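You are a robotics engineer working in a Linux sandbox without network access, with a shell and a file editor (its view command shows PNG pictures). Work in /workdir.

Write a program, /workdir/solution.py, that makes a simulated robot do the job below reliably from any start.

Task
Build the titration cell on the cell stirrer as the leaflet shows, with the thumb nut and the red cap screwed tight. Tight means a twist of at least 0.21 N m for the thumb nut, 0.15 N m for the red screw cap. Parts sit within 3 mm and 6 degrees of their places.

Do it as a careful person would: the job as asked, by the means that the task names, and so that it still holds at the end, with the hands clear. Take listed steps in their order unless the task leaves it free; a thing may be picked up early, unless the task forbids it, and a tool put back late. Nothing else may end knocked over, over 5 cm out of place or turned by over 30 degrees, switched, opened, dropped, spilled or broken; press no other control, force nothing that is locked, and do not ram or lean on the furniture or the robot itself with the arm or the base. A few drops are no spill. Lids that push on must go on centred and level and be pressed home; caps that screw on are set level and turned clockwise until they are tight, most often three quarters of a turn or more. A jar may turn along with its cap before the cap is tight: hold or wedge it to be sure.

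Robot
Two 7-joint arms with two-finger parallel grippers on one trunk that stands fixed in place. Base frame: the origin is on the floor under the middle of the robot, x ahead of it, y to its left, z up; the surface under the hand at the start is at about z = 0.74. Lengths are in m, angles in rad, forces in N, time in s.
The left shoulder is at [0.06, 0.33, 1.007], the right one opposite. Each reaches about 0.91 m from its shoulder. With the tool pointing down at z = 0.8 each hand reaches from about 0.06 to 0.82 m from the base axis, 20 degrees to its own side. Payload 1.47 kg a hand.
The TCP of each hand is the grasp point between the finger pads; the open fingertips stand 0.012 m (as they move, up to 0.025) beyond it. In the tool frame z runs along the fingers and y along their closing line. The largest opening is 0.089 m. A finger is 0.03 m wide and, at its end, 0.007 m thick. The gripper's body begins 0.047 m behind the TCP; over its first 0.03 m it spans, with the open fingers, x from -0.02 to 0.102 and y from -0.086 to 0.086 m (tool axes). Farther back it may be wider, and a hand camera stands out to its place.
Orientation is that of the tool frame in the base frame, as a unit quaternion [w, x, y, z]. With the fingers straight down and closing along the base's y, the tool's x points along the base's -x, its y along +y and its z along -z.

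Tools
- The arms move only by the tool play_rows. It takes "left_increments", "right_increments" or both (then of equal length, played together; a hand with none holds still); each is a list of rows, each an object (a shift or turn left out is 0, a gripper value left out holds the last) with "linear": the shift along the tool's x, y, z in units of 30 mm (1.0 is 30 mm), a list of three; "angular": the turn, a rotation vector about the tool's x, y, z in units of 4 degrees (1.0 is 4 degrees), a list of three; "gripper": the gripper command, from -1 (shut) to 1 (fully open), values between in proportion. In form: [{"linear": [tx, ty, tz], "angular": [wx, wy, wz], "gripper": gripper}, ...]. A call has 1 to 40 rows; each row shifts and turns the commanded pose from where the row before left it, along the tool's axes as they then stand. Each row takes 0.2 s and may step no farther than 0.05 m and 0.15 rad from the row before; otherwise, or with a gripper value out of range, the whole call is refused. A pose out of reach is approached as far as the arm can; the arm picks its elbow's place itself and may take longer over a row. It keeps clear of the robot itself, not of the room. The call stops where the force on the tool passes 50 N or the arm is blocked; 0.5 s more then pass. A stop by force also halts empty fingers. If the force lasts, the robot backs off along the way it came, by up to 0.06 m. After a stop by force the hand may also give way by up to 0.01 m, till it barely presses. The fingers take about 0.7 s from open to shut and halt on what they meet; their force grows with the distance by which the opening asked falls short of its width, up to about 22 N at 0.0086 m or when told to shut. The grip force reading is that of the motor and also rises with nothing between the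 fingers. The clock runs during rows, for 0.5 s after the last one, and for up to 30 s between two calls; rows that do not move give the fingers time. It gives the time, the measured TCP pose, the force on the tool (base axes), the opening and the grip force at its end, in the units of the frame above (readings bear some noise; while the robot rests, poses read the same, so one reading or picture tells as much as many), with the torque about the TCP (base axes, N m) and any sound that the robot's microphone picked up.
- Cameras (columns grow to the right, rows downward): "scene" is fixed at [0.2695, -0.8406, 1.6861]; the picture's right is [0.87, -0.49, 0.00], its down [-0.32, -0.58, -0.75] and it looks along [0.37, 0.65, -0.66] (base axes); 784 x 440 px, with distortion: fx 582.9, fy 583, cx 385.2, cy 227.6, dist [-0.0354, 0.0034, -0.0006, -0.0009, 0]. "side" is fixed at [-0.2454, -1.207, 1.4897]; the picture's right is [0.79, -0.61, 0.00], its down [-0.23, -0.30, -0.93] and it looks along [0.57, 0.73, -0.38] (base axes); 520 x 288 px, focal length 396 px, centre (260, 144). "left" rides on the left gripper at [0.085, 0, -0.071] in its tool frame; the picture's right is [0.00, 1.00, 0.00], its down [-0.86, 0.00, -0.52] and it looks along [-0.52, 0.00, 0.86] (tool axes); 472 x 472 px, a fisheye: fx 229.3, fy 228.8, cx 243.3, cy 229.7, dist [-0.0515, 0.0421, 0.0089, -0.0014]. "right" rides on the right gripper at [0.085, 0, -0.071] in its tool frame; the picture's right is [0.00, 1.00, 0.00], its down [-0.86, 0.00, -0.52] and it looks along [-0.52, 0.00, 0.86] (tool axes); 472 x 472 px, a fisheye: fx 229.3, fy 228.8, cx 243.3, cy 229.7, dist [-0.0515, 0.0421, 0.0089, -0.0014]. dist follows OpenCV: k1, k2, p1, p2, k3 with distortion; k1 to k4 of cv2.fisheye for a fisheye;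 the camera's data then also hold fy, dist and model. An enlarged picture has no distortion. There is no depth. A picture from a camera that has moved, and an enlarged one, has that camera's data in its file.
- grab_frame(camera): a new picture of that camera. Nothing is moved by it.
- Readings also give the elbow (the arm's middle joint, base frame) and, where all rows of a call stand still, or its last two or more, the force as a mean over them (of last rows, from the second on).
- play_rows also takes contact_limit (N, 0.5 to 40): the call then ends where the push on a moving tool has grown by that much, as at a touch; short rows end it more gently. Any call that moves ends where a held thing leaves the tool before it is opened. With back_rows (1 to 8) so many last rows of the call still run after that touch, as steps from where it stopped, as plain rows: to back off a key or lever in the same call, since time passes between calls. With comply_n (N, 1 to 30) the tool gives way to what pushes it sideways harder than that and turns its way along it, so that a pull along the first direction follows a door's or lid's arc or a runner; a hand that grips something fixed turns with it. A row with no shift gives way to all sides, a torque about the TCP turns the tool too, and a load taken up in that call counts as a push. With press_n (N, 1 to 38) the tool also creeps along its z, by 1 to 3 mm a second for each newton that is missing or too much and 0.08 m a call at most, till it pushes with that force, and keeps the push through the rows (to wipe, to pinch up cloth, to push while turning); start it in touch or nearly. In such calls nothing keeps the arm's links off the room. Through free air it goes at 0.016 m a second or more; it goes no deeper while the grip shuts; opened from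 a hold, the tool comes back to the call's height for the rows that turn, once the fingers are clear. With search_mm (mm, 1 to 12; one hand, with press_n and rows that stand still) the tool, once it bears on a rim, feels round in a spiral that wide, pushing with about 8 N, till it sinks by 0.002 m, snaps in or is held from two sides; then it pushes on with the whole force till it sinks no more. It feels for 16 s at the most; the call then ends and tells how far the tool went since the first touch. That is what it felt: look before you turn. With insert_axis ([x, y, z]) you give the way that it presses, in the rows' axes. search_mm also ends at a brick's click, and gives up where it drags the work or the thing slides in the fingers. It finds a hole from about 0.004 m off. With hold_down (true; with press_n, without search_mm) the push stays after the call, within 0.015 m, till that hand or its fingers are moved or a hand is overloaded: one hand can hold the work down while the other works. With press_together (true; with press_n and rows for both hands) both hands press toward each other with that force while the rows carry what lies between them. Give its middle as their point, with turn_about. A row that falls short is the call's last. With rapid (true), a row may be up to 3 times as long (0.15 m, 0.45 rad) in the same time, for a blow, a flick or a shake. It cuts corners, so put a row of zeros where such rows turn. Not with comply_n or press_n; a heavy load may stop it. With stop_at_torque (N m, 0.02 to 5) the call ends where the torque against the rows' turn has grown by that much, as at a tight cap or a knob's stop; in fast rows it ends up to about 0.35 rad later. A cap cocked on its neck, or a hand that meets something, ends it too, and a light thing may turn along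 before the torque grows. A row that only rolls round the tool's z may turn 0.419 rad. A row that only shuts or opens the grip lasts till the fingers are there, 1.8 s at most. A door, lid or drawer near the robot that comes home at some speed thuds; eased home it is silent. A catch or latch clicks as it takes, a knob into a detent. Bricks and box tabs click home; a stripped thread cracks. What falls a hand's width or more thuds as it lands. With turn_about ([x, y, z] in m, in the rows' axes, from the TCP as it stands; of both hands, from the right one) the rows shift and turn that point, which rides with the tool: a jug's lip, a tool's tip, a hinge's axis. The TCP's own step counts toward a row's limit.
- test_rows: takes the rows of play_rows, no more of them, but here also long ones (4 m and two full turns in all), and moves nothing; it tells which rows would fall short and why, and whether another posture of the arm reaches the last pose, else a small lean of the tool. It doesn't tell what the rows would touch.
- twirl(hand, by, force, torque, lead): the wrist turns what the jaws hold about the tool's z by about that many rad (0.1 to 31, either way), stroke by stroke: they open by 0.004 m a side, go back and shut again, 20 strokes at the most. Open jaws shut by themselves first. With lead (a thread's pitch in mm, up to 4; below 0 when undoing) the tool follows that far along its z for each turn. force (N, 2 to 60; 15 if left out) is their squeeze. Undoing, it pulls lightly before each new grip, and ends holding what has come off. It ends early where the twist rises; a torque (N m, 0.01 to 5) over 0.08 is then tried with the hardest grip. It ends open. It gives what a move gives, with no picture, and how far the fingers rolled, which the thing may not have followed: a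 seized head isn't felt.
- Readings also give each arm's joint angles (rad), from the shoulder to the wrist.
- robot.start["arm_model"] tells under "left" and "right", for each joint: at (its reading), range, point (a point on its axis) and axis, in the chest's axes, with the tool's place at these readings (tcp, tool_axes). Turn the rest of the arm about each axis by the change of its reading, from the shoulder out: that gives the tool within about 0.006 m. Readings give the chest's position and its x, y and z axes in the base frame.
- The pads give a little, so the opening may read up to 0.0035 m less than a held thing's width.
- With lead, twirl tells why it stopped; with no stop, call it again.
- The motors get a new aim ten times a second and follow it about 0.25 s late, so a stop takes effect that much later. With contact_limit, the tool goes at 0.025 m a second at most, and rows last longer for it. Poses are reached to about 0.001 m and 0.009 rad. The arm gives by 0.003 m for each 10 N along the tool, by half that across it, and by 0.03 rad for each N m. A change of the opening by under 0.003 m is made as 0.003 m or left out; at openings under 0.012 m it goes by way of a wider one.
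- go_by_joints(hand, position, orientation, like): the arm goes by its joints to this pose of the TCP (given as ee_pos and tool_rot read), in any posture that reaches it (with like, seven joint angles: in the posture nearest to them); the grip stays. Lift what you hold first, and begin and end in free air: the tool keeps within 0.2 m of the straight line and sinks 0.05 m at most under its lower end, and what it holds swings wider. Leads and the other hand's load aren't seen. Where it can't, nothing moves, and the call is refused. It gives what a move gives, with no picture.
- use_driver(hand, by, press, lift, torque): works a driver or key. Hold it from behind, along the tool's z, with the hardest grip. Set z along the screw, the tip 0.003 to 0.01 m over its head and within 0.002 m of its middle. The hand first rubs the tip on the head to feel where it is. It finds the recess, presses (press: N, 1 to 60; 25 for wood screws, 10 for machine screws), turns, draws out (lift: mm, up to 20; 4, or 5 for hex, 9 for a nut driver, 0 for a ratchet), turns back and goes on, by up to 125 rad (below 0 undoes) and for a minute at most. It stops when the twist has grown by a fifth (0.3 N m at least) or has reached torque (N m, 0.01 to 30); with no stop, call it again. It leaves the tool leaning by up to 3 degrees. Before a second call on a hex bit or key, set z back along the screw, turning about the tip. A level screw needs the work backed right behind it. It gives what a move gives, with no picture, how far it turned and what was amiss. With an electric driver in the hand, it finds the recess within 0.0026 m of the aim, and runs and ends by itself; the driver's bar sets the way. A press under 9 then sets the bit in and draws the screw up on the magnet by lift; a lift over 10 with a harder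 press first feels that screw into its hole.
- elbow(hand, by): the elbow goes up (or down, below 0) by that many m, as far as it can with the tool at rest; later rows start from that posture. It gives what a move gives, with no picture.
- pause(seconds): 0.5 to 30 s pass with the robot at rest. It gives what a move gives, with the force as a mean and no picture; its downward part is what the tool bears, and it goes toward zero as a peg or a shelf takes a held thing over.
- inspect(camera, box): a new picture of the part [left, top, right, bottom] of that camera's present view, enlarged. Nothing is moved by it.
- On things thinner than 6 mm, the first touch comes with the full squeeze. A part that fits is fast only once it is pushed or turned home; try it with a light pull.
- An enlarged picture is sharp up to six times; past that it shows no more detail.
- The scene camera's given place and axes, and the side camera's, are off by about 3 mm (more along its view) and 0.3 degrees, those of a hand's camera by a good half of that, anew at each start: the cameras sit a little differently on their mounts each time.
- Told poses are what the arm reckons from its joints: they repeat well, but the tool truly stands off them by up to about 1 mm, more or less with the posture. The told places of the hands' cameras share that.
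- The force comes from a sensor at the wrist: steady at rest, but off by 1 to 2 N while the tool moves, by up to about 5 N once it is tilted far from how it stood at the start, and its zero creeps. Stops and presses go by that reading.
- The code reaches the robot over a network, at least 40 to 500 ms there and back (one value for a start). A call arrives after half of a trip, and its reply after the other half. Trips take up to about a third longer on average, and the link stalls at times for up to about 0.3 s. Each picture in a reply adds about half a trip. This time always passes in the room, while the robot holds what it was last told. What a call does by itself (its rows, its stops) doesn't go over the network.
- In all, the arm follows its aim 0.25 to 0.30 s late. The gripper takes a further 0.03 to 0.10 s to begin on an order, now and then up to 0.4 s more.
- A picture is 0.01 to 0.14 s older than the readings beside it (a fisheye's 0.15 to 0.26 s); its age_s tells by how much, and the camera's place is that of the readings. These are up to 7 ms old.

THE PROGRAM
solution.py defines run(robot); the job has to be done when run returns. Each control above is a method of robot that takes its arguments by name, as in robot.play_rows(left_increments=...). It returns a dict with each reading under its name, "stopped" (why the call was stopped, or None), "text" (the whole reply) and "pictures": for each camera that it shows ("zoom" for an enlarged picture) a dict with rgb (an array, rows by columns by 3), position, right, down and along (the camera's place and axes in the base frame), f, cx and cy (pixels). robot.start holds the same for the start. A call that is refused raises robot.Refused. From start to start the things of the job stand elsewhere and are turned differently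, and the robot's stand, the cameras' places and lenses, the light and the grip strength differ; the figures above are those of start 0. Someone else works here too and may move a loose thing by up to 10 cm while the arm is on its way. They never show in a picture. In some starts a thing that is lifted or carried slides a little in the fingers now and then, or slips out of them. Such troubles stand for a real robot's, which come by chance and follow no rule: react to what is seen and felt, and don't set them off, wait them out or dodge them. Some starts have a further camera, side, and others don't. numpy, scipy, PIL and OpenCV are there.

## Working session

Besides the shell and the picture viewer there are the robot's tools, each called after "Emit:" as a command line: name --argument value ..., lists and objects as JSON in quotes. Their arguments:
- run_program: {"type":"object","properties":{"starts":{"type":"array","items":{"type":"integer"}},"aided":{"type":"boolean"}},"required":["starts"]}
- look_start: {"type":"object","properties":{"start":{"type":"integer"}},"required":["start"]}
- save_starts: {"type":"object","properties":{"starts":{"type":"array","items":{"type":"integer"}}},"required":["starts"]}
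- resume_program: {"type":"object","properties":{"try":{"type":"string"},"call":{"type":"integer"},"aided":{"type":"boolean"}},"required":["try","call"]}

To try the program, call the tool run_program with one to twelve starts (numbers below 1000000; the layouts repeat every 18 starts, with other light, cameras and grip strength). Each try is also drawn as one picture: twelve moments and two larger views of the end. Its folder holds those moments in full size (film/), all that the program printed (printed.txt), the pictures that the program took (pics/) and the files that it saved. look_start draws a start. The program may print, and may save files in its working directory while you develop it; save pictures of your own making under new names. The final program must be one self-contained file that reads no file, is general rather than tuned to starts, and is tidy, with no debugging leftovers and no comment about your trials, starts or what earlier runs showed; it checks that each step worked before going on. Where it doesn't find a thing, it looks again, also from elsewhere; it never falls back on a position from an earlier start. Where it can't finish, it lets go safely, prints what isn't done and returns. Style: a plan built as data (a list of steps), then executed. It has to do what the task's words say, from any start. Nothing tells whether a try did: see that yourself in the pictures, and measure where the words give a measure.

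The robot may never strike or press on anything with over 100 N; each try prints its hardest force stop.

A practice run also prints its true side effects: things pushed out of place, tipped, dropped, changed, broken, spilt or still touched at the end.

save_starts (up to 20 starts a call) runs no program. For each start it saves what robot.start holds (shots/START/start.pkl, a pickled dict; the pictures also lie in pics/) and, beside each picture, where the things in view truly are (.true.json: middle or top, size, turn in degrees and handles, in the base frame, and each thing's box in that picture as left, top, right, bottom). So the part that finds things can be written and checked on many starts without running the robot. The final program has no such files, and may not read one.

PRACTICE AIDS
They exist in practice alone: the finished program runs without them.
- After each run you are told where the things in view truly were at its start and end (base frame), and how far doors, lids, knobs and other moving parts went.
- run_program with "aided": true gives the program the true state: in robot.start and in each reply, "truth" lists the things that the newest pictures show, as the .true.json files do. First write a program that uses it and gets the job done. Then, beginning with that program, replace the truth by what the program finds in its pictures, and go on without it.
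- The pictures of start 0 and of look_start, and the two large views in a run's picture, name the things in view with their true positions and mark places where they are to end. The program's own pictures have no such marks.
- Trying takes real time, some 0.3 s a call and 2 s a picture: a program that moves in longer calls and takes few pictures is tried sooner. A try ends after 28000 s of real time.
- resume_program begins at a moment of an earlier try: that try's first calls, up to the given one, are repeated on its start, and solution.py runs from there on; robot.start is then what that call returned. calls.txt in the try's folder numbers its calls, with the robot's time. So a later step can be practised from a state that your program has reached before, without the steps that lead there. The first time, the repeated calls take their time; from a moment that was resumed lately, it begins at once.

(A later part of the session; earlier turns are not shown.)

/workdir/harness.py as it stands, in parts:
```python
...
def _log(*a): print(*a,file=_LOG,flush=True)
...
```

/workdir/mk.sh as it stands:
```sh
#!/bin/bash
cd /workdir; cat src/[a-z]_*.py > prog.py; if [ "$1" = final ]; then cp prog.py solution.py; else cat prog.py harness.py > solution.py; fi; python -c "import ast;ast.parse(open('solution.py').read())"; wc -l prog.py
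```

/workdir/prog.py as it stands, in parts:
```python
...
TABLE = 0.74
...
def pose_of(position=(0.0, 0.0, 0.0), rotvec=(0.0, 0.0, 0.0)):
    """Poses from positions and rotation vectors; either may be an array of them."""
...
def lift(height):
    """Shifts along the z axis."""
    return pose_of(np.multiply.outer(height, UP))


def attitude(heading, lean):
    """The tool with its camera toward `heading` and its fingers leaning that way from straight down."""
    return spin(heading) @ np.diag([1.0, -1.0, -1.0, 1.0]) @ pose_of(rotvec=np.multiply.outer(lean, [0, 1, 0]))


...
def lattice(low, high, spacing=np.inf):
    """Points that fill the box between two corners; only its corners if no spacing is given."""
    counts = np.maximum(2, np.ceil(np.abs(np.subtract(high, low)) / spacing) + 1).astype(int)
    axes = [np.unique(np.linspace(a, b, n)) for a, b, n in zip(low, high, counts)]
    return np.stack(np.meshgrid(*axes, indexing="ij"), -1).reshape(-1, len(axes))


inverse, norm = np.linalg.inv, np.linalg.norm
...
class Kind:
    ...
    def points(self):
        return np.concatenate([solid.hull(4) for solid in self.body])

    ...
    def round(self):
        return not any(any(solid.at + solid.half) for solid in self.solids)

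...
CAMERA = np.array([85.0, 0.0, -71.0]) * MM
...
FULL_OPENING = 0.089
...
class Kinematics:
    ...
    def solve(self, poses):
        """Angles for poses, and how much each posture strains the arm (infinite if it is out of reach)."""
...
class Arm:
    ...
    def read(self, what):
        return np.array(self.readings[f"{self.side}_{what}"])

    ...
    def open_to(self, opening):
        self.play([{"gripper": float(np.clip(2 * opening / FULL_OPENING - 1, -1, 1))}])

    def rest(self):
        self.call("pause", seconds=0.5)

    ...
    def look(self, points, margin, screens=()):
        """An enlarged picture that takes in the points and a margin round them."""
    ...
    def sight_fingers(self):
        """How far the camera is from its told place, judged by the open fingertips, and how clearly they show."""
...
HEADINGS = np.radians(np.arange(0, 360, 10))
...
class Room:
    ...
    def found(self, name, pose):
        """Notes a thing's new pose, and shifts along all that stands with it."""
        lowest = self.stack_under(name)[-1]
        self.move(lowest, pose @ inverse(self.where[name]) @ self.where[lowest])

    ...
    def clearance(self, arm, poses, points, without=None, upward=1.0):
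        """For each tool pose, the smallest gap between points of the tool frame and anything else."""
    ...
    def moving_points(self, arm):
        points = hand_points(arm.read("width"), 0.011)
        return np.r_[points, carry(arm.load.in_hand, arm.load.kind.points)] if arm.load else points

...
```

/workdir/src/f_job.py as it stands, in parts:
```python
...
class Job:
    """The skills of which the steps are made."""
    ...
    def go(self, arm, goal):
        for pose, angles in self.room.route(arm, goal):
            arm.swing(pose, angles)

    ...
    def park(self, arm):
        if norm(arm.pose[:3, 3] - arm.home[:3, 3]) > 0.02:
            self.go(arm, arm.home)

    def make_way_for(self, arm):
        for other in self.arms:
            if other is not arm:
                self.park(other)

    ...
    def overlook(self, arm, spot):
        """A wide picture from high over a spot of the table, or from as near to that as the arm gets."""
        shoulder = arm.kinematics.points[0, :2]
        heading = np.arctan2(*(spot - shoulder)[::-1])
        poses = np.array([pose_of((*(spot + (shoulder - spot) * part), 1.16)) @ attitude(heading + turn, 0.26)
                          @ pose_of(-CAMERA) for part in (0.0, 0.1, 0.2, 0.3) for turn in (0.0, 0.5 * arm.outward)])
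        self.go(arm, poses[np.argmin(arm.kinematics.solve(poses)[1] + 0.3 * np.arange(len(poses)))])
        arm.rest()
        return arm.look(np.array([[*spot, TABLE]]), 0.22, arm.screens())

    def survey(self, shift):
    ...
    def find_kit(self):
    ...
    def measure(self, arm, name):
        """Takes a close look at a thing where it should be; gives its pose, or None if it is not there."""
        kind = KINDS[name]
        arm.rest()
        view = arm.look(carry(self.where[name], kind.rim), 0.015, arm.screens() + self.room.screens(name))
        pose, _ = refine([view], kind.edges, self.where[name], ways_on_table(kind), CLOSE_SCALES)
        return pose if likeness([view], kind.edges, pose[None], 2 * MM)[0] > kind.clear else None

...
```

```bash
cd /workdir; cat rv.py dev.py; ls runs/024_start4 runs/024_start4/film; sed -n 200,260p runs/024_start4/log.txt | cut -c1-200
```

```text
"helpers to replay the pictures of a run"
import sys,time,pickle,glob,json,os
os.environ['OMP_NUM_THREADS']='1'
exec(open('prog.py').read())
from ortho import hcat,vcat,sv
TN={'stirrer':'cell stirrer','rack':'electrode holder','leaflet':'cell leaflet','glass':'glass cell body','disc':'stirring disc','lid':'cell lid','thumb nut':'thumb nut','red cap':'red screw cap','generator':'generator electrode','septum':'rubber septum','wide sleeve':'wide joint sleeve','left sleeve':'narrow joint sleeve','right sleeve':'narrow joint sleeve','black electrode':'black indicator electrode','gas tube':'gas inlet tube','drying tube':'orange drying tube'}
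def pics(run):
    M=pickle.load(open(f'runs/{run}/meta.pkl','rb')); F=[f for f in sorted(glob.glob(f'runs/{run}/pics/*.png'),key=lambda f:int(os.path.basename(f).split('_')[0])) if '/000_' not in f]
    assert len(M)==len(F),(len(M),len(F))
    for m,f in zip(M,F): m['file']=f; m['run']=run
    return M
def rgb(m): return np.ascontiguousarray(cv2.imread(m['file'])[...,::-1])
def view(m,cam=None,screened=True,load=True):
    T=m['tool']; sc=[carry(T,lattice(b.min(0)-MM,b.max(0)+MM)) for b in [*finger_boxes(m['width']),PALM]] if screened else []
    if screened and load and m['load']: sc+=[carry(T@m['in_hand'],so.hull()) for so in KINDS[m['load']].body]
    v=View(dict(m,rgb=rgb(m)),T[:3,:3]@(m['cam'] if cam is None else cam),sc,m['white']); v.rgb=rgb(m); return v
def tpose(m,name,near=None):
    ts=[t for t in m['truth'] or [] if t['name']==TN[name]]
    out=[]
    for t in ts:
        p=pose_of([t['centre'][0],t['centre'][1],t['foot_top_z'][0]])@spin(np.radians(t['yaw'])); out.append(p@pose_of((0,-0.018,0)) if name in('lid','stirrer') else p)
    if near is not None: out.sort(key=lambda p:norm(p[:3,3]-near[:3,3]))
    return out[0] if out else None
def draw(im,v,edges,pose,col=(255,0,255),n=64):
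    for so in edges:
        for z in {so.top,so.bottom}:
            P=np.c_[so.outline(n)[0],np.full(n,z*MM)]; u=carry(v.lens,carry(pose,P)); u=u[u[:,2]>0]; u=u[:,:2]/u[:,2:]
            for a in u:
                if abs(a).max()<2000: cv2.circle(im,tuple(a.round().astype(int)),1,col,-1)
    return im
def bright(im,g=0.7): return (255*(im/255.)**g).astype(np.uint8)
def grid(ims,c,size=None):
    if size: ims=[cv2.resize(i,(size,size),interpolation=cv2.INTER_AREA) for i in ims]
    sv(vcat([hcat(ims[i:i+c]) for i in range(0,len(ims),c)]))
def lab(im,t): cv2.putText(im,str(t),(4,20),0,0.7,(255,255,0),2); return im
def calib(M,verbose=False):
    out={}
    F=[m for m in M if 'sight_fingers' in m['why']]
    for i in range(0,len(F),2):
        V=[view(m,np.zeros(3),False).seen_from(m['tool']) for m in F[i:i+2]]; m=F[i]; tips=lift(fingertip(m['width']))
        seen,sc=refine(V,finger_edges(m['width'],-1)+finger_edges(m['width'],1),tips,np.c_[CAMERA_AXES*[[1],[1],[2]],np.zeros((3,3))],MM*np.array([4,2,1,0.4])); e=(tips-seen)[:3,3]
        if verbose: print(m['run'],m['side'],(CAMERA_AXES@e*1e3).round(2),round(sc,2))
        if sc>out.get(m['side'],(0,0))[1]: out[m['side']]=(e,sc)
    return {k:v[0] for k,v in out.items()}
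import numpy as np, pickle, cv2
from scipy.spatial.transform import Rotation as Rot
def quat(q): return Rot.from_quat([q[1],q[2],q[3],q[0]]).as_matrix()
def toq(R):
    q=Rot.from_matrix(R).as_quat(); return [float(q[3]),float(q[0]),float(q[1]),float(q[2])]
def Rz(a): return Rot.from_rotvec([0,0,a]).as_matrix()
def Ry(a): return Rot.from_rotvec([0,a,0]).as_matrix()
def Rx(a): return Rot.from_rotvec([a,0,0]).as_matrix()
def tool(az,tilt=0.):
    "az: azimuth of tool x (camera side); tilt: tool z leans toward the camera side azimuth"
    return Rz(az)@np.diag([1.,-1,-1])@Ry(tilt)
CAM=np.array([0.085,0,-0.071])
class D:
    def __init__(s,robot):
        s.r=robot; s.last=dict(robot.start); s.n=0; s.log=[]
    def upd(s,r):
        for k,v in r.items():
            if k!='pictures': s.last[k]=v
        return r
    def pose(s,h): return np.array(s.last[h+'_ee_pos']),quat(s.last[h+'_tool_rot'])
    def rows(s,h,p,R,step=0.04,astep=0.13,grip=None,p0=None,R0=None):
        if p0 is None: p0,R0=s.pose(h)
        rv=Rot.from_matrix(R0.T@R).as_rotvec()
        n=max(1,int(np.ceil(max(np.linalg.norm(p-p0)/step,np.linalg.norm(rv)/astep))))
        out=[];Rk=R0
        for i in range(n):
            row={'linear':list(map(float,Rk.T@(p-p0)/n/0.03)),'angular':list(map(float,rv/n/np.radians(4)))}
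            if grip is not None: row['gripper']=grip
            out.append(row);Rk=Rk@Rot.from_rotvec(rv/n).as_matrix()
        return out
    def play(s,h,rows,**k):
        for i in range(0,len(rows),40):
            r=s.upd(s.r.play_rows(**{h+'_increments':rows[i:i+40]},**k))
            if r['stopped']: print('  stopped:',r['stopped']); break
        return r
    def move(s,h,p,R=None,step=0.04,astep=0.13,grip=None,**k):
        p=np.array(p,float)
        if R is None: R=s.pose(h)[1]
        r=s.play(h,s.rows(h,p,R,step,astep,grip),**k)
        q,Q=s.pose(h)
        print(h,'move',np.round(p,4),'err',np.round((q-p)*1e3,1),round(float(np.degrees(Rot.from_matrix(R.T@Q).magnitude())),2),'F',s.last[h+'_wrist_force'],'w',s.last[h+'_width'],s.last[h+'_finger_force'],'t',s.last['time_s'])
        return r
    def joints(s,h,p,R,like=None):
        k={} if like is None else {'like':list(map(float,like))}
        r=s.upd(s.r.go_by_joints(hand=h,position=list(map(float,p)),orientation=toq(R),**k))
        q,Q=s.pose(h)
        print(h,'joints',np.round(p,4),'err',np.round((q-p)*1e3,1),s.last[h+'_joint angles'],r['stopped'],'t',s.last['time_s'])
        return r
    def grip(s,h,w,n=2):
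        g=float(np.clip(w/0.089*2-1,-1,1))
        r=s.play(h,[{'gripper':g}]*n); print(h,'grip',w,'->',s.last[h+'_width'],s.last[h+'_finger_force']); return r
    def cam(s,h):
        p,R=s.pose(h); a=np.radians(31.06)
        return p+R@CAM, R@np.array([[0,1,0],[-np.cos(a),0,-np.sin(a)],[-np.sin(a),0,np.cos(a)]]).T
    def pix(s,h,P):
        if h in('scene','side'):
            c=s.r.start['pictures'][h]; v=np.array([c['right'],c['down'],c['along']])@(np.array(P)-c['position'])
            return np.array([c['cx']+c['f']*v[0]/v[2],c['cy']+c['f']*v[1]/v[2]])
        c,A=s.cam(h); v=A.T@(np.array(P)-c); r=np.hypot(v[0],v[1]); t=np.arctan2(r,v[2])
        td=t*(1-0.0515*t**2+0.0421*t**4+0.0089*t**6-0.0014*t**8)
        return np.array([243.3+229.3*td*v[0]/r,229.7+228.8*td*v[1]/r])
    def zoom(s,h,P,half,name=None):
        u,v=s.pix(h,P); hh=half*440/784 if h=='scene' else half
        r=s.r.inspect(camera=h,box=[int(u-half),int(v-hh),int(u+half),int(v+hh)])
        pic=r['pictures']['zoom']; s.save(pic,name,h,r); return pic
    def frame(s,h,name=None):
        r=s.r.grab_frame(camera=h); pic=r['pictures'][h]; s.save(pic,name,h,r); return pic
    def save(s,pic,name,h,r):
        if name:
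            pic=dict(pic); pic['cam']=h; pic['truth']=r.get('truth')
            if h in('left','right'): pic['tcp']=s.pose(h); pic['width']=s.last[h+'_width']
            pickle.dump(pic,open(name+'.pkl','wb'))
    def view(s,h,P,az,elev,dist,joints=True,like=None):
        "camera on azimuth az from P, elev above the horizon, looking at P"
        tilt=np.radians(31.06)-(np.pi/2-elev)
        R=tool(az,tilt); c=np.array(P)+dist*np.array([np.cos(az)*np.cos(elev),np.sin(az)*np.cos(elev),np.sin(elev)])
        return s.joints(h,c-R@CAM,R,like) if joints else s.move(h,c-R@CAM,R)
def T(robot,name,i=0): return [t for t in robot.start['truth'] if t['name']==name][i]
def tip(w): return 0.025-0.055*(1-np.sqrt(1-((w/2-0.0095)/0.055)**2))
def pick(d,h,xy,ztip,dia,az,up=0.12,margin=0.012,tilt=0):
    R=tool(az,tilt); z=ztip+tip(dia); p=np.array([xy[0],xy[1],z])
    d.move(h,[xy[0],xy[1],1.0],R,grip=float(min(1,(dia+margin)/0.089*2-1)))
    d.move(h,p+[0,0,0.025],R); d.move(h,p,R,step=0.006)
    d.grip(h,0,1); d.move(h,p+[0,0,0.03],R,step=0.008); d.move(h,[xy[0],xy[1],1.0],R)
    return p,R
def put(d,h,p,R,dia,margin=0.012):
    d.move(h,[p[0],p[1],1.0],R); d.move(h,p+[0,0,0.03],R); d.move(h,p+[0,0,0.0005],R,step=0.005,contact_limit=6)
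    d.grip(h,min(0.089,dia+margin),2); d.move(h,[p[0],p[1],1.0],R)
def short(r): return ' | '.join(l for l in r['text'].split('\n') if not l.startswith(('left_','right_','chest','time_s','left joints','right joints','stopped in','stops so')))
def state(d,h,tag,r=None):
    print('   ',tag,'p',d.last[h+'_ee_pos'],'F',d.last[h+'_wrist_force'],'T',d.last[h+'_wrist_torque'],'w',d.last[h+'_width'],d.last[h+'_finger_force'],'t',d.last['time_s'],short(r) if r else '')
def truth(d,name,cam='scene'):
    r=d.r.grab_frame(camera=cam)
    for t in r['truth']:
        if t['name']==name: print('    TRUTH',t)
def fine(d,h,p,R):
    d.move(h,p,R)
    for i in range(3):
        e=np.array(p)-d.pose(h)[0]
        if np.linalg.norm(e[:2])<0.0004: break
        d.play(h,[{'linear':list(map(float,R.T@e/0.03))},{}]); print('      fine',np.round((d.pose(h)[0]-p)*1e3,1))
def down(d,h,dz,lim,step=0.002):
    n=int(np.ceil(dz/step)); r=d.play(h,[{'linear':[0,0,dz/n/0.03]}]*n,contact_limit=lim); state(d,h,'down',r); return r
def press(d,h,f,n=8,**k):
    r=d.play(h,[{}]*n,press_n=f,**k); state(d,h,f'press {f}',r); return r
def release(d,h,w,up=1.03):
    d.grip(h,w,2); state(d,h,'released'); p,R=d.pose(h); d.move(h,p+[0,0,0.02],R,step=0.007); d.move(h,[p[0],p[1],up],R)
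def skew_rot(axis,a):
    K=np.array([[0,-axis[2],axis[1]],[axis[2],0,-axis[0]],[-axis[1],axis[0],0]])
    return np.eye(3)+np.sin(a)[:,None,None]*K+(1-np.cos(a))[:,None,None]*(K@K)
class Kin:
    def __init__(s,m,chest=(0,0,1.007)):
        s.q0=np.array(m['at']); s.pt=np.array(m['point'])+chest; s.ax=np.array(m['axis']); s.ax/=np.linalg.norm(s.ax,axis=1)[:,None]
        s.tcp=np.array(m['tcp'])+chest; s.R0=Rot.from_matrix(np.array(m['tool_axes']).T).as_matrix(); s.rng=np.array(m['range'])
    def fk(s,q):
        q=np.atleast_2d(q); R=np.tile(np.eye(3),(len(q),1,1)); t=np.zeros((len(q),3)); P=[];A=[]
        for j in range(7):
            P.append(R@s.pt[j]+t); A.append(R@s.ax[j]); R=R@skew_rot(s.ax[j],q[:,j]-s.q0[j]); t=P[-1]-R@s.pt[j]
        return R@s.tcp+t,R@s.R0,np.stack(P,1),np.stack(A,1)
    def ik(s,p,R):
        p=np.atleast_2d(p); R=np.reshape(R,(-1,3,3)); w=p-0.247*R[:,:,2]-s.pt[0]
        q=np.tile([0,0.2,0,1.6,0,1.2,0.],(len(p),1)); q[:,0]=np.arctan2(w[:,1],w[:,0])*s.ax[0,2]
        for it in range(25):
            pp,RR,P,A=s.fk(q); e=np.hstack([p-pp,0.25*Rot.from_matrix(R@RR.transpose(0,2,1)).as_rotvec()])
            if it==0:
                x=np.einsum('nji,nj->ni',RR,R[:,:,0]); q[:,6]=np.arctan2(x[:,1],x[:,0])*np.sign(np.sum(A[:,6]*RR[:,:,2],1)); continue
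            J=np.concatenate([np.cross(A,pp[:,None]-P),0.25*A],2).transpose(0,2,1); J[:,:,2]=0
            dq=(J.transpose(0,2,1)@np.linalg.solve(J@J.transpose(0,2,1)+1e-4*np.eye(6),e[...,None]))[...,0]
            q+=dq*np.minimum(1,0.4/np.abs(dq).max(1,keepdims=True).clip(1e-9))
        q[:,6]=(q[:,6]+np.pi)%(2*np.pi)-np.pi
        return q,np.linalg.norm(e,axis=1)
import json
MODEL=json.loads('''{"left": {"at": [0.82135, -0.19478, -0.32428, 1.98095, -0.06423, 1.346, -2.6241], "range": [[-3.05433, 3.05433], [-2.02458, 2.05949], [-3.05433, 3.05433], [-0.05236, 3.15905], [-3.05433, 3.05433], [-1.65806, 3.10669], [-3.05433, 3.05433]], "point": [[0.06, 0.33, 0.0], [0.06, 0.33, 0.0], [0.0214, 0.3715, 0.2875], [0.0669, 0.3472, 0.2971], [0.3745, 0.1779, 0.2961], [0.3745, 0.1779, 0.2961], [0.4406, 0.1404, 0.1992]], "axis": [[0.0, 0.0, -1.0], [0.7321, 0.6812, 0.0], [0.1319, -0.1418, -0.9811], [0.4811, 0.8745, -0.0617], [-0.8474, 0.4819, 0.2229], [0.4945, 0.8692, 0.001], [-0.0005, -0.0008, 1.0]], "slides": [false, false, false, false, false, false, false], "tcp": [0.4407, 0.1405, 0.0494], "tool_axes": [[-1.0, -0.0002, -0.0005], [-0.0002, 1.0, 0.0008], [0.0005, 0.0008, -1.0]]}, "right": {"at": [1.36589, -0.62081, -0.75643, 2.04779, -0.41312, 1.57307, -2.43142], "range": [[-3.05433, 3.05433], [-2.02458, 2.05949], [-3.05433, 3.05433], [-0.05236, 3.15905], [-3.05433, 3.05433], [-1.65806, 3.10669], [-3.05433, 3.05433]], "point": [[0.06, -0.33, 0.0], [0.06, -0.33, 0.0], [0.0253, -0.4969, 0.2383], [0.0669, -0.4738, 0.2605], [0.3467, -0.2741, 0.3324], [0.3467, -0.2741, 0.3324], [0.4045, -0.2247, 0.2355]], "axis": [[0.0, 0.0, 1.0], [-0.9791, 0.2034, 0.0], [-0.1184, -0.5696, 0.8134], [-0.5985, 0.6946, 0.3993], [0.7583, 0.6519, 0.0025], [-0.6519, 0.7583, -0.0023], [0.0017, -0.0016, -1.0]],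 "slides": [false, false, false, false, false, false, false], "tcp": [0.4047, -0.225, 0.0857], "tool_axes": [[-1.0, 0.0001, -0.0017], [0.0001, 1.0, -0.0016], [0.0017, -0.0016, -1.0]]}}''')
KIN={h:Kin(MODEL[h]) for h in MODEL}
def go(d,h,p,R):
    q,e=KIN[h].ik(np.array(p,float),R); print('    ik',np.round(q[0],2),round(float(e[0]),4)); return d.joints(h,np.array(p,float),R,q[0])
def pick(d,h,xy,ztip,dia,az,up=0.12,margin=0.012,tilt=0,zup=1.0):
    R=tool(az,tilt); z=ztip+tip(dia); p=np.array([xy[0],xy[1],z])
    go(d,h,[xy[0],xy[1],zup],R)
    d.move(h,p+[0,0,0.025+max(0,0.04-dia)],R,grip=float(min(1,(dia+margin)/0.089*2-1))); d.move(h,p,R,step=0.008)
    d.grip(h,0,1); d.move(h,p+[0,0,0.03],R,step=0.008); d.move(h,[xy[0],xy[1],zup],R); print('    q',d.last[h+'_joint angles'])
    return p,R
runs/024_start4:
calls.txt
film
film.png
log.txt
meta.pkl
pics
printed.txt
solution.py

runs/024_start4/film:
00_0s.png
01_18s.png
02_50s.png
03_76s.png
04_94s.png
05_113s.png
06_135s.png
07_161s.png
08_194s.png
09_249s.png
10_295s.png
11_352s.png
> 185 measure glass score 0.79/0.81 moved [0.2, -0.1] head -55 err [-1.4, 0.6, 0.0] tilt 0 | hold err [0.3, -2.2, 0.5] tilt 0 yaw -0.1
  186 t274 l go_b  p[425.0, -131.0, 980.7] d F[-0.4, -0.4, -0.3] T[0.05, -0.1, 0.0] w17.6/28 j3 0.03  
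  187 t276 l play9 {'conta': 5.0} p[425.3, -130.7, 959.6] d[0.2, -0.6, 22.2] F[0.0, -0.2, -0.2] T[0.02, -0.01, 0.0] w17.6/28 j3 0.03 STOP stopped in row 7 (left hand): the force on the tool changed by
  188 t280 l play8 {'press': 8, 'searc': 4} p[426.5, -130.2, 943.3] d[1.2, 0.5, -16.3] F[0.7, -0.5, 2.5] T[-0.07, 0.19, 0.05] w17.6/28 j3 0.06 STOP stopped in row 8 (left hand): it sank and bears agai
  189 t282 l play8 {'conta': 5.0} p[427.7, -130.3, 935.7] d[1.2, -0.1, 16.3] F[1.4, 0.2, 4.3] T[-0.11, 0.36, 0.01] w18.4/28 j3 0.07 STOP stopped in row 7 (left hand): the force on the tool changed by 
  190 t283 l play1  p[427.1, -130.1, 937.4] d[-0.6, 0.2, -0.4] F[1.6, -0.8, 3.5] T[-0.1, 0.29, 0.1] w18.4/28 j3 0.07  
  191 t284 l play1  p[427.2, -130.2, 939.9] d[-0.5, 0.1, 0.4] F[1.0, -1.0, 3.5] T[-0.12, 0.3, 0.1] w17.9/28 j3 0.07  
  192 t284 l play1  p[427.3, -130.7, 941.1] d[-0.4, -0.4, -0.1] F[0.8, -0.7, 3.5] T[-0.14, 0.28, 0.07] w17.6/28 j3 0.07  
  193 t285 l play1  p[427.1, -130.2, 941.4] d[-0.6, 0.1, -1.5] F[1.0, -0.6, 2.6] T[-0.11, 0.2, 0.09] w17.6/28 j3 0.07  
  194 t286 l play1  p[427.2, -130.2, 942.0] d[-0.5, 0.1, -2.2] F[0.8, -0.5, 1.9] T[-0.08, 0.15, 0.08] w17.3/28 j3 0.07  
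> 194 lower short 13.3
!! TROUBLE 194 the lid does not go in
  195 t287 l play4  p[426.3, -130.3, 966.3] d[-0.9, -0.1, -0.7] F[-0.1, -0.2, -0.8] T[0.04, -0.04, -0.02] w16.8/28 j3 0.07  
  196 t290 l go_b  p[424.4, 311.1, 807.8] d F[-0.1, -0.2, -0.6] T[0.05, 0.01, -0.01] w16.8/28 j3 -0.12  
  197 t292 l play8 {'conta': 5.0} p[424.9, 310.5, 786.6] d[0.3, -0.4, 2.2] F[-0.3, -0.5, 0.6] T[0.09, -0.02, -0.02] w16.8/28 j3 -0.12 STOP stopped in row 8 (left hand): the force on the tool changed b
> 197 lower short -0.8
  198 t293 l play1 {'grip': 23.0} p[424.8, 310.7, 786.5] d[-0.1, 0.2, -0.1] F[-0.1, -0.2, 0.2] T[0.02, -0.02, -0.02] w23.2/0 j3 -0.12  
  199 t295 l play6  p[424.4, 310.8, 827.0] d[-0.5, 0.3, 0.4] F[0.0, -0.2, 0.0] T[0.03, 0.01, -0.01] w23.2/0 j3 -0.12  
> 199 RECOVERED
== fit the lid call 199
> plan lid left cost 0.5 lean 0 head -170 p[0.0, -27.0, 47.0] -> lean 0 head -170 p[0.0, -27.0, 47.0] cpu 1.3
  200 t298 l go_b  p[383.9, 302.6, 1069.5] d F[-0.1, -0.4, 0.0] T[0.06, -0.02, -0.02] w23.2/0 j3 0.00  
  201 t300 l paus  p[384.0, 302.7, 1069.6] d[-0.2, 0.1, 0.1] F[0.0, -0.3, 0.1] T[0.05, 0.01, -0.01] w23.2/0 j3 0.00  
> 202 search lid 0.68 moved [-4.0, -5.0] cpu 0.1 err [0.1, 2.3, 0.0] tilt 0 yaw -0.4
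> plan lid left cost 0.5 lean 0 head -170 p[0.0, -27.0, 47.0] -> lean 0 head -170 p[0.0, -27.0, 47.0] cpu 1.3
  203 t302 l play1 {'grip': 28.0} p[384.0, 302.7, 1069.6] d[-0.2, 0.1, 0.1] F[0.0, -0.4, 0.0] T[0.06, 0.01, -0.01] w28.0/0 j3 0.00  
  204 t304 l go_b  p[423.8, 310.1, 885.0] d F[-0.1, -0.2, 0.0] T[0.03, -0.01, -0.01] w28.0/0 j3 0.02  
  205 t305 l paus  p[423.8, 310.1, 885.1] d[0.1, -0.5, 0.1] F[0.0, -0.3, 0.3] T[0.05, 0.0, -0.01] w28.0/0 j3 0.02  
> 206 measure lid score 0.34/0.49 moved [0.7, -0.5] head 58 err [0.8, 1.9, 0.0] tilt 0 yaw -0.1 
  207 t306 l play1  p[423.8, 310.1, 885.0] d[-0.6, 0.1, 0.0] F[0.1, -0.2, 0.3] T[0.04, 0.01, -0.01] w28.0/0 j3 0.02  
  208 t310 l play16 {'conta': 6.0} p[424.6, 310.2, 805.5] d[0.2, 0.2, 0.5] F[0.0, -0.4, 0.1] T[0.07, 0.02, -0.01] w28.0/0 j3 0.02  
  209 t312 l play7 {'conta': 6.0} p[424.9, 310.0, 787.2] d[0.5, -0.0, 0.2] F[0.0, -0.3, 0.2] T[0.06, 0.01, -0.01] w28.0/0 j3 0.02  
  210 t313 l play1 {'grip': 0.0} p[424.6, 310.0, 787.1] d[0.2, -0.0, 0.1] F[-0.2, -0.2, 0.2] T[0.05, 0.01, -0.01] w17.6/27 j3 0.02  
  211 t314 l play3  p[424.1, 310.2, 806.8] d[-0.3, 0.2, -0.2] F[-0.1, -0.3, -0.8] T[0.07, 0.01, -0.02] w17.3/27 j3 0.02  
  212 t316 l go_b  p[383.8, -122.0, 1039.8] d F[0.0, -0.2, -1.1] T[0.05, -0.03, -0.02] w17.3/28 j3 0.02  
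  213 t317 l paus  p[383.3, -122.4, 1040.1] d[0.1, 0.2, 0.1] F[0.1, -0.2, -0.7] T[0.06, -0.03, 0.0] w17.3/28 j3 0.02  
> 214 measure glass score 0.79/0.81 moved [-0.1, -0.0] head -55 err [-1.5, 0.6, 0.0] tilt 0 | hold err [1.8, -4.5, 6.0] tilt 1 yaw 7.3
  215 t318 l go_b  p[425.1, -130.5, 981.3] d F[-0.3, -0.4, 0.0] T[0.06, -0.06, -0.02] w17.3/28 j3 0.01  
  216 t320 l play9 {'conta': 5.0} p[424.5, -129.8, 936.8] d[-0.5, 0.2, -0.3] F[0.0, -0.4, -0.7] T[0.08, -0.02, -0.01] w16.8/28 j3 0.02  
  217 t322 l play7 {'conta': 5.0} p[425.3, -130.4, 932.1] d[0.3, -0.4, 13.0] F[-0.1, -0.3, -0.8] T[0.07, -0.03, -0.01] w16.8/28 j3 0.02 STOP stopped in row 5 (left hand): the force on the tool changed
  218 t339 l play8 {'press': 8, 'searc': 4} p[430.5, -130.8, 928.8] d[5.2, -0.4, -3.3] F[-2.0, 2.5, 8.2] T[0.08, 0.35, -0.17] w16.8/28 j3 0.02  the left tool went since the first touch: [0.0049, 0.000
  219 t340 l play4 {'conta': 5.0} p[430.7, -131.2, 929.2] d[0.2, -0.4, 10.1] F[-0.8, -0.5, 1.2] T[0.0, 0.09, -0.01] w16.8/28 j3 0.03 STOP stopped in row 3 (left hand): the force on the tool changed by
> 219 lower short 7.1
!! TROUBLE 219 the lid does not go in
  220 t342 l play7  p[430.5, -131.3, 978.4] d[-0.2, -0.1, -0.8] F[-0.2, -0.4, -0.8] T[0.07, -0.05, -0.01] w16.8/28 j3 0.03  
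  221 t345 l go_b  p[424.6, 310.4, 807.1] d F[0.0, -0.5, -0.8] T[0.11, 0.01, -0.02] w16.8/28 j3 -0.12  
  222 t347 l play8 {'conta': 5.0} p[424.6, 309.6, 790.5] d[0.0, -0.4, 6.4] F[-0.3, -0.2, 0.7] T[0.07, -0.03, -0.01] w16.3/28 j3 -0.12 STOP stopped in row 8 (left hand): the force on the tool changed b
  223 t348 l play1  p[424.8, 309.6, 791.2] d[0.2, 0.0, 0.0] F[0.0, -0.4, -0.6] T[0.08, 0.02, -0.01] w16.3/28 j3 -0.12  
> 223 lower short 3.4
  224 t349 l play1 {'grip': 23.0} p[425.0, 309.6, 791.4] d[0.2, 0.0, 0.2] F[0.1, -0.3, 0.2] T[0.06, 0.02, -0.01] w23.2/0 j3 -0.12  
  225 t350 l play5  p[424.2, 310.0, 826.2] d[-0.6, 0.4, 0.0] F[0.0, -0.3, -0.2] T[0.06, 0.01, -0.01] w23.2/0 j3 -0.12  
> 225 RECOVERED
  226 t352 l go_b  p[219.9, 330.2, 1150.2] d F[0.3, -0.4, -0.1] T[0.06, 0.05, 0.01] w23.2/0 j3 0.00  
```

View /workdir/runs/024_start4/film.png

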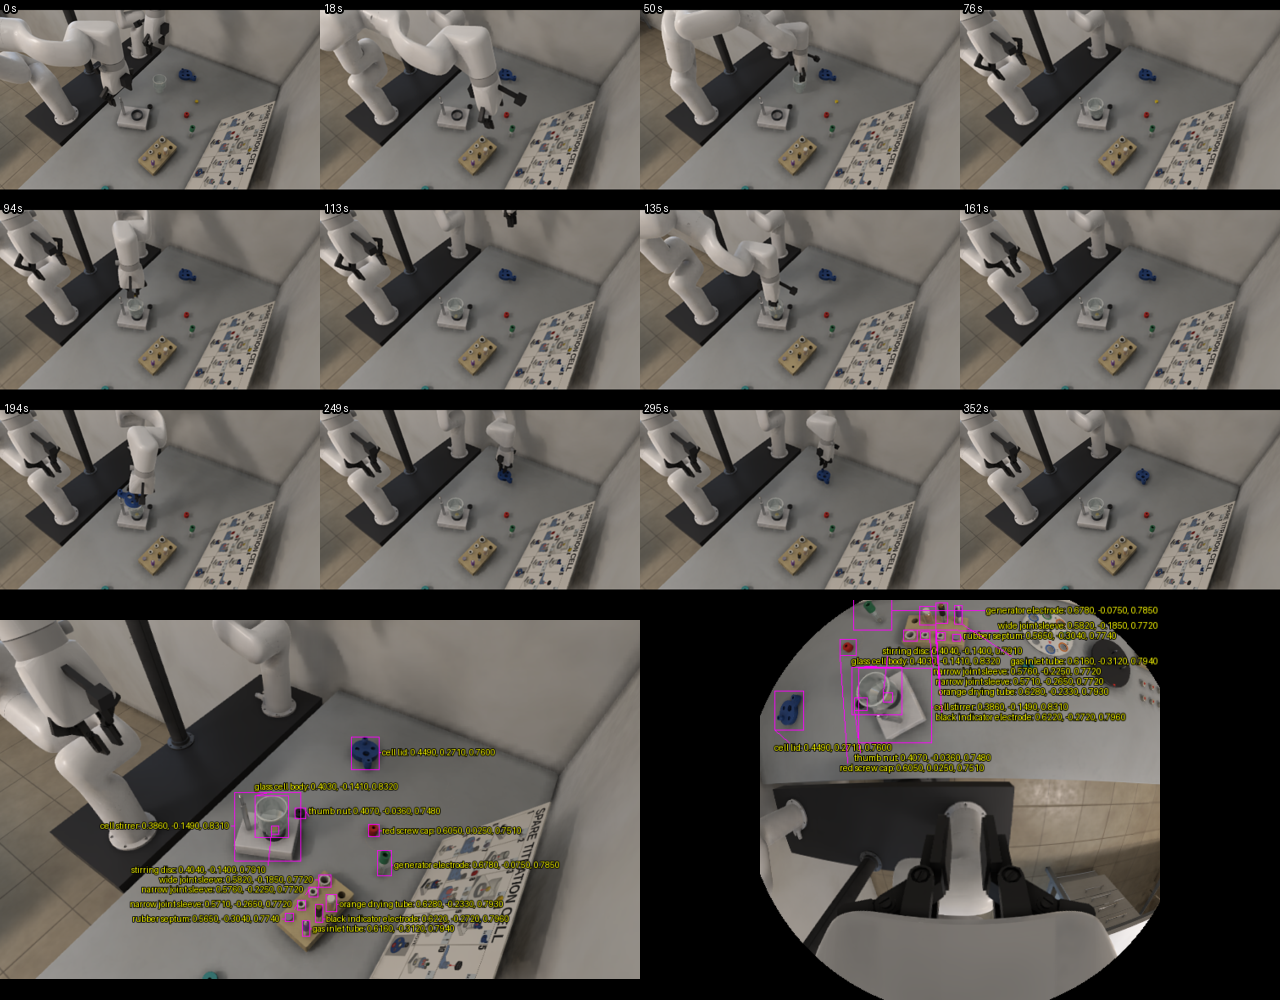

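```bash
cd /workdir
python - <<'EOF'
import re
s=open('src/f_job.py').read()
old=s[s.index("        shoulder = arm.kinematics.points[0, :2]"):s.index("        arm.rest()\n        return arm.look(np.array([[*spot, TABLE]])")]
new='''        shoulder = arm.kinematics.points[0, :2]
        heading = np.arctan2(*(spot - shoulder)[::-1])
        shifts, turns = lattice((-0.15, -0.12), (0.15, 0.12), 0.0301), np.array([0.0, -0.5, 0.5])
        poses = (pose_of(np.c_[spot + shifts, np.full(len(shifts), 1.16)])[:, None] @ attitude(heading + turns, 0.26)
                 @ pose_of(-CAMERA))
        cost = arm.kinematics.solve(poses)[1] + 12 * norm(shifts, axis=1)[:, None] + 0.4 * np.abs(turns)
        self.go(arm, poses[np.unravel_index(cost.argmin(), cost.shape)])
'''
open('src/f_job.py','w').write(s.replace(old,new))
EOF
cat > x6.py <<'EOF'
def _exp(robot):
    job=Job(robot); job.find_kit(); room=job.room
    for arm in job.arms:
        job.make_way_for(arm); arm.open_to(0.03)
        names=sorted(['disc','lid','red cap','glass','stirrer','thumb nut','generator','wide sleeve','gas tube','black electrode','septum','left sleeve','drying tube'],key=lambda n:norm(job.where[n][:2,3]-arm.kinematics.points[0,:2]))
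        for name in names[:7]:
            at=job.where[name][:3,3]
            for z in (0.885,):
                P=pose_of((at[0],at[1],z if name!='stirrer' else 0.97))@attitude(HEADINGS,0.0)
                ang,strain=arm.kinematics.solve(P)
                ok=np.flatnonzero((strain<1.5)&(room.clearance(arm,P,room.moving_points(arm))>0.012))
                if len(ok)<2: continue
                ok=ok[np.argsort(ang[ok,6])]
                pick=ok[np.unique(np.linspace(0,len(ok)-1,4).round().astype(int))]
                for k,i in enumerate(pick):
                    try:
                        job.go(arm,P[i]); p=job.measure(arm,name)
                        if p is not None: job.room.found(name,p)
                        if k==len(pick)-1:
                            job.go(arm,lift(0.1)@P[i]); job.measure(arm,name)
                    except Trouble as e: _log('skip',e)
        arm.open_to(FULL_OPENING); arm.sight_fingers()
        job.park(arm)
_run=_exp
EOF
./mk.sh; cat prog.py harness.py x6.py > solution.py
```

```text
1180 prog.py
```

Emit:
run_program --starts '[2,4,7,13]' --aided true

```text
start 2: the program ran to its end; ended at 311 s after 218 calls; force stops 0; side effects: none; picture: runs/025_start2/film.png
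truly, at the start (base frame, m): cell stirrer middle [0.597, 0.02, 0.831], turned -106.0 degrees; glass cell body middle [0.441, 0.115, 0.79], turned 175.0 degrees; stirring disc middle [0.523, -0.131, 0.745], turned -29.0 degrees; cell lid middle [0.661, 0.195, 0.76], turned -76.0 degrees; rubber septum middle [0.638, -0.289, 0.774], turned -77.0 degrees; wide joint sleeve middle [0.61, -0.172, 0.772], turned -77.0 degrees; narrow joint sleeve middle [0.619, -0.211, 0.772], turned -77.0 degrees; narrow joint sleeve middle [0.629, -0.25, 0.772], turned -77.0 degrees; generator electrode middle [0.678, -0.12, 0.785], turned 57.0 degrees; orange drying tube middle [0.67, -0.199, 0.793], turned -77.0 degrees; black indicator electrode middle [0.679, -0.238, 0.796], turned -77.0 degrees; gas inlet tube middle [0.688, -0.277, 0.794], turned -77.0 degrees; thumb nut middle [0.547, -0.188, 0.748], turned -61.0 degrees; red screw cap middle [0.382, -0.087, 0.751], turned -180.0 degrees; electrode holder middle [0.649, -0.225, 0.757], turned -77.0 degrees; turntable knob middle [0.5, -0.495, 0.748], turned 90.0 degrees
truly, at the end (base frame, m): cell stirrer middle [0.597, 0.02, 0.831], turned -106.0 degrees; glass cell body middle [0.441, 0.115, 0.79], turned 175.0 degrees; stirring disc middle [0.523, -0.131, 0.745], turned -29.0 degrees; cell lid middle [0.661, 0.195, 0.76], turned -76.0 degrees; rubber septum middle [0.638, -0.289, 0.774], turned -77.0 degrees; wide joint sleeve middle [0.61, -0.172, 0.772], turned -77.0 degrees; narrow joint sleeve middle [0.619, -0.211, 0.772], turned -77.0 degrees; narrow joint sleeve middle [0.629, -0.25, 0.772], turned -77.0 degrees; generator electrode middle [0.678, -0.12, 0.785], turned 57.0 degrees; orange drying tube middle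 [0.67, -0.199, 0.793], turned -77.0 degrees; black indicator electrode middle [0.679, -0.238, 0.796], turned -77.0 degrees; gas inlet tube middle [0.688, -0.277, 0.794], turned -77.0 degrees; thumb nut middle [0.547, -0.188, 0.748], turned -61.0 degrees; red screw cap middle [0.382, -0.087, 0.751], turned -180.0 degrees

start 4: the program ran to its end; ended at 311 s after 231 calls; force stops 0; side effects: none; picture: runs/025_start4/film.png
truly, at the start (base frame, m): cell stirrer middle [0.386, -0.149, 0.831], turned 114.0 degrees; glass cell body middle [0.383, 0.099, 0.79], turned 38.0 degrees; stirring disc middle [0.608, 0.143, 0.745], turned 132.0 degrees; cell lid middle [0.469, 0.301, 0.76], turned -99.0 degrees; rubber septum middle [0.565, -0.304, 0.774], turned -99.0 degrees; wide joint sleeve middle [0.582, -0.185, 0.772], turned -99.0 degrees; narrow joint sleeve middle [0.576, -0.225, 0.772], turned -99.0 degrees; narrow joint sleeve middle [0.571, -0.265, 0.772], turned -99.0 degrees; generator electrode middle [0.678, -0.075, 0.785], turned 149.0 degrees; orange drying tube middle [0.628, -0.233, 0.793], turned -99.0 degrees; black indicator electrode middle [0.622, -0.272, 0.796], turned -99.0 degrees; gas inlet tube middle [0.616, -0.312, 0.794], turned -99.0 degrees; thumb nut middle [0.407, -0.036, 0.748], turned 164.0 degrees; red screw cap middle [0.605, 0.025, 0.751], turned -106.0 degrees; electrode holder middle [0.599, -0.249, 0.757], turned -99.0 degrees; turntable knob middle [0.5, -0.495, 0.748], turned 90.0 degrees
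truly, at the end (base frame, m): cell stirrer middle [0.386, -0.149, 0.831], turned 114.0 degrees; glass cell body middle [0.383, 0.099, 0.79], turned 38.0 degrees; stirring disc middle [0.608, 0.143, 0.745], turned 132.0 degrees; cell lid middle [0.469, 0.301, 0.76], turned -99.0 degrees; rubber septum middle [0.565, -0.304, 0.774], turned -99.0 degrees; wide joint sleeve middle [0.582, -0.185, 0.772], turned -99.0 degrees; narrow joint sleeve middle [0.576, -0.225, 0.772], turned -99.0 degrees; narrow joint sleeve middle [0.571, -0.265, 0.772], turned -99.0 degrees; generator electrode middle [0.678, -0.075, 0.785], turned 149.0 degrees; orange drying tube middle [0.628, -0.233, 0.793], turned -99.0 degrees; black indicator electrode middle [0.622, -0.272, 0.796], turned -99.0 degrees; gas inlet tube middle [0.616, -0.312, 0.794], turned -99.0 degrees; thumb nut middle [0.407, -0.036, 0.748], turned 164.0 degrees; red screw cap middle [0.605, 0.025, 0.751], turned -106.0 degrees

start 7: the program ran to its end; ended at 315 s after 226 calls; force stops 0; side effects: none; picture: runs/025_start7/film.png
truly, at the start (base frame, m): cell stirrer middle [0.609, -0.068, 0.831], turned -92.0 degrees; glass cell body middle [0.418, 0.094, 0.79], turned -56.0 degrees; stirring disc middle [0.639, 0.152, 0.745], turned -39.0 degrees; cell lid middle [0.75, 0.244, 0.76], turned -75.0 degrees; rubber septum middle [0.668, -0.28, 0.774], turned -114.0 degrees; wide joint sleeve middle [0.716, -0.17, 0.772], turned -114.0 degrees; narrow joint sleeve middle [0.7, -0.206, 0.772], turned -114.0 degrees; narrow joint sleeve middle [0.684, -0.243, 0.772], turned -114.0 degrees; generator electrode middle [0.588, -0.235, 0.785], turned -61.0 degrees; orange drying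 tube middle [0.748, -0.228, 0.793], turned -114.0 degrees; black indicator electrode middle [0.731, -0.264, 0.796], turned -114.0 degrees; gas inlet tube middle [0.715, -0.301, 0.794], turned -114.0 degrees; thumb nut middle [0.693, 0.059, 0.748], turned 168.0 degrees; red screw cap middle [0.476, -0.07, 0.751], turned 26.0 degrees; brass spacer middle [0.54, -0.605, 0.748], turned 90.0 degrees; brass spacer middle [0.54, -0.655, 0.748], turned 90.0 degrees
truly, at the end (base frame, m): cell stirrer middle [0.609, -0.068, 0.831], turned -92.0 degrees; glass cell body middle [0.418, 0.094, 0.79], turned -56.0 degrees; stirring disc middle [0.639, 0.152, 0.745], turned -39.0 degrees; cell lid middle [0.75, 0.244, 0.76], turned -75.0 degrees; rubber septum middle [0.668, -0.28, 0.774], turned -114.0 degrees; wide joint sleeve middle [0.716, -0.17, 0.772], turned -114.0 degrees; narrow joint sleeve middle [0.7, -0.206, 0.772], turned -114.0 degrees; narrow joint sleeve middle [0.684, -0.243, 0.772], turned -114.0 degrees; generator electrode middle [0.588, -0.235, 0.785], turned -61.0 degrees; orange drying tube middle [0.748, -0.228, 0.793], turned -114.0 degrees; black indicator electrode middle [0.731, -0.264, 0.796], turned -114.0 degrees; gas inlet tube middle [0.715, -0.301, 0.794], turned -114.0 degrees; thumb nut middle [0.693, 0.059, 0.748], turned 168.0 degrees; red screw cap middle [0.476, -0.07, 0.751], turned 26.0 degrees

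start 13: the program ran to its end; ended at 369 s after 233 calls; force stops 0; side effects: none; picture: runs/025_start13/film.png
truly, at the start (base frame, m): cell stirrer middle [0.502, -0.011, 0.831], turned -95.0 degrees; glass cell body middle [0.563, 0.33, 0.79], turned 27.0 degrees; stirring disc middle [0.463, 0.118, 0.745], turned -43.0 degrees; cell lid middle [0.782, 0.247, 0.76], turned -87.0 degrees; rubber septum middle [0.55, -0.292, 0.774], turned -100.0 degrees; wide joint sleeve middle [0.571, -0.174, 0.772], turned -100.0 degrees; narrow joint sleeve middle [0.564, -0.213, 0.772], turned -100.0 degrees; narrow joint sleeve middle [0.557, -0.253, 0.772], turned -100.0 degrees; generator electrode middle [0.572, -0.108, 0.785], turned 62.0 degrees; orange drying tube middle [0.615, -0.222, 0.793], turned -100.0 degrees; black indicator electrode middle [0.608, -0.261, 0.796], turned -100.0 degrees; gas inlet tube middle [0.602, -0.301, 0.794], turned -100.0 degrees; thumb nut middle [0.632, 0.233, 0.748], turned -134.0 degrees; red screw cap middle [0.585, 0.144, 0.751], turned -107.0 degrees; electrode holder middle [0.586, -0.237, 0.757], turned -100.0 degrees; cell leaflet middle [0.815, -0.074, 0.873], turned -95.0 degrees
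truly, at the end (base frame, m): cell stirrer middle [0.502, -0.011, 0.831], turned -95.0 degrees; glass cell body middle [0.563, 0.33, 0.79], turned 27.0 degrees; stirring disc middle [0.463, 0.118, 0.745], turned -43.0 degrees; cell lid middle [0.782, 0.247, 0.76], turned -87.0 degrees; rubber septum middle [0.55, -0.292, 0.774], turned -100.0 degrees; wide joint sleeve middle [0.571, -0.174, 0.772], turned -100.0 degrees; narrow joint sleeve middle [0.564, -0.213, 0.772], turned -100.0 degrees; narrow joint sleeve middle [0.557, -0.253, 0.772], turned -100.0 degrees; generator electrode middle [0.572, -0.108, 0.785], turned 62.0 degrees; orange drying tube middle [0.615, -0.222, 0.793], turned -100.0 degrees; black indicator electrode middle [0.608, -0.261, 0.796], turned -100.0 degrees; gas inlet tube middle [0.602, -0.301, 0.794], turned -100.0 degrees; thumb nut middle [0.632, 0.233, 0.748], turned -134.0 degrees; red screw cap middle [0.585, 0.144, 0.751], turned -107.0 degrees
```

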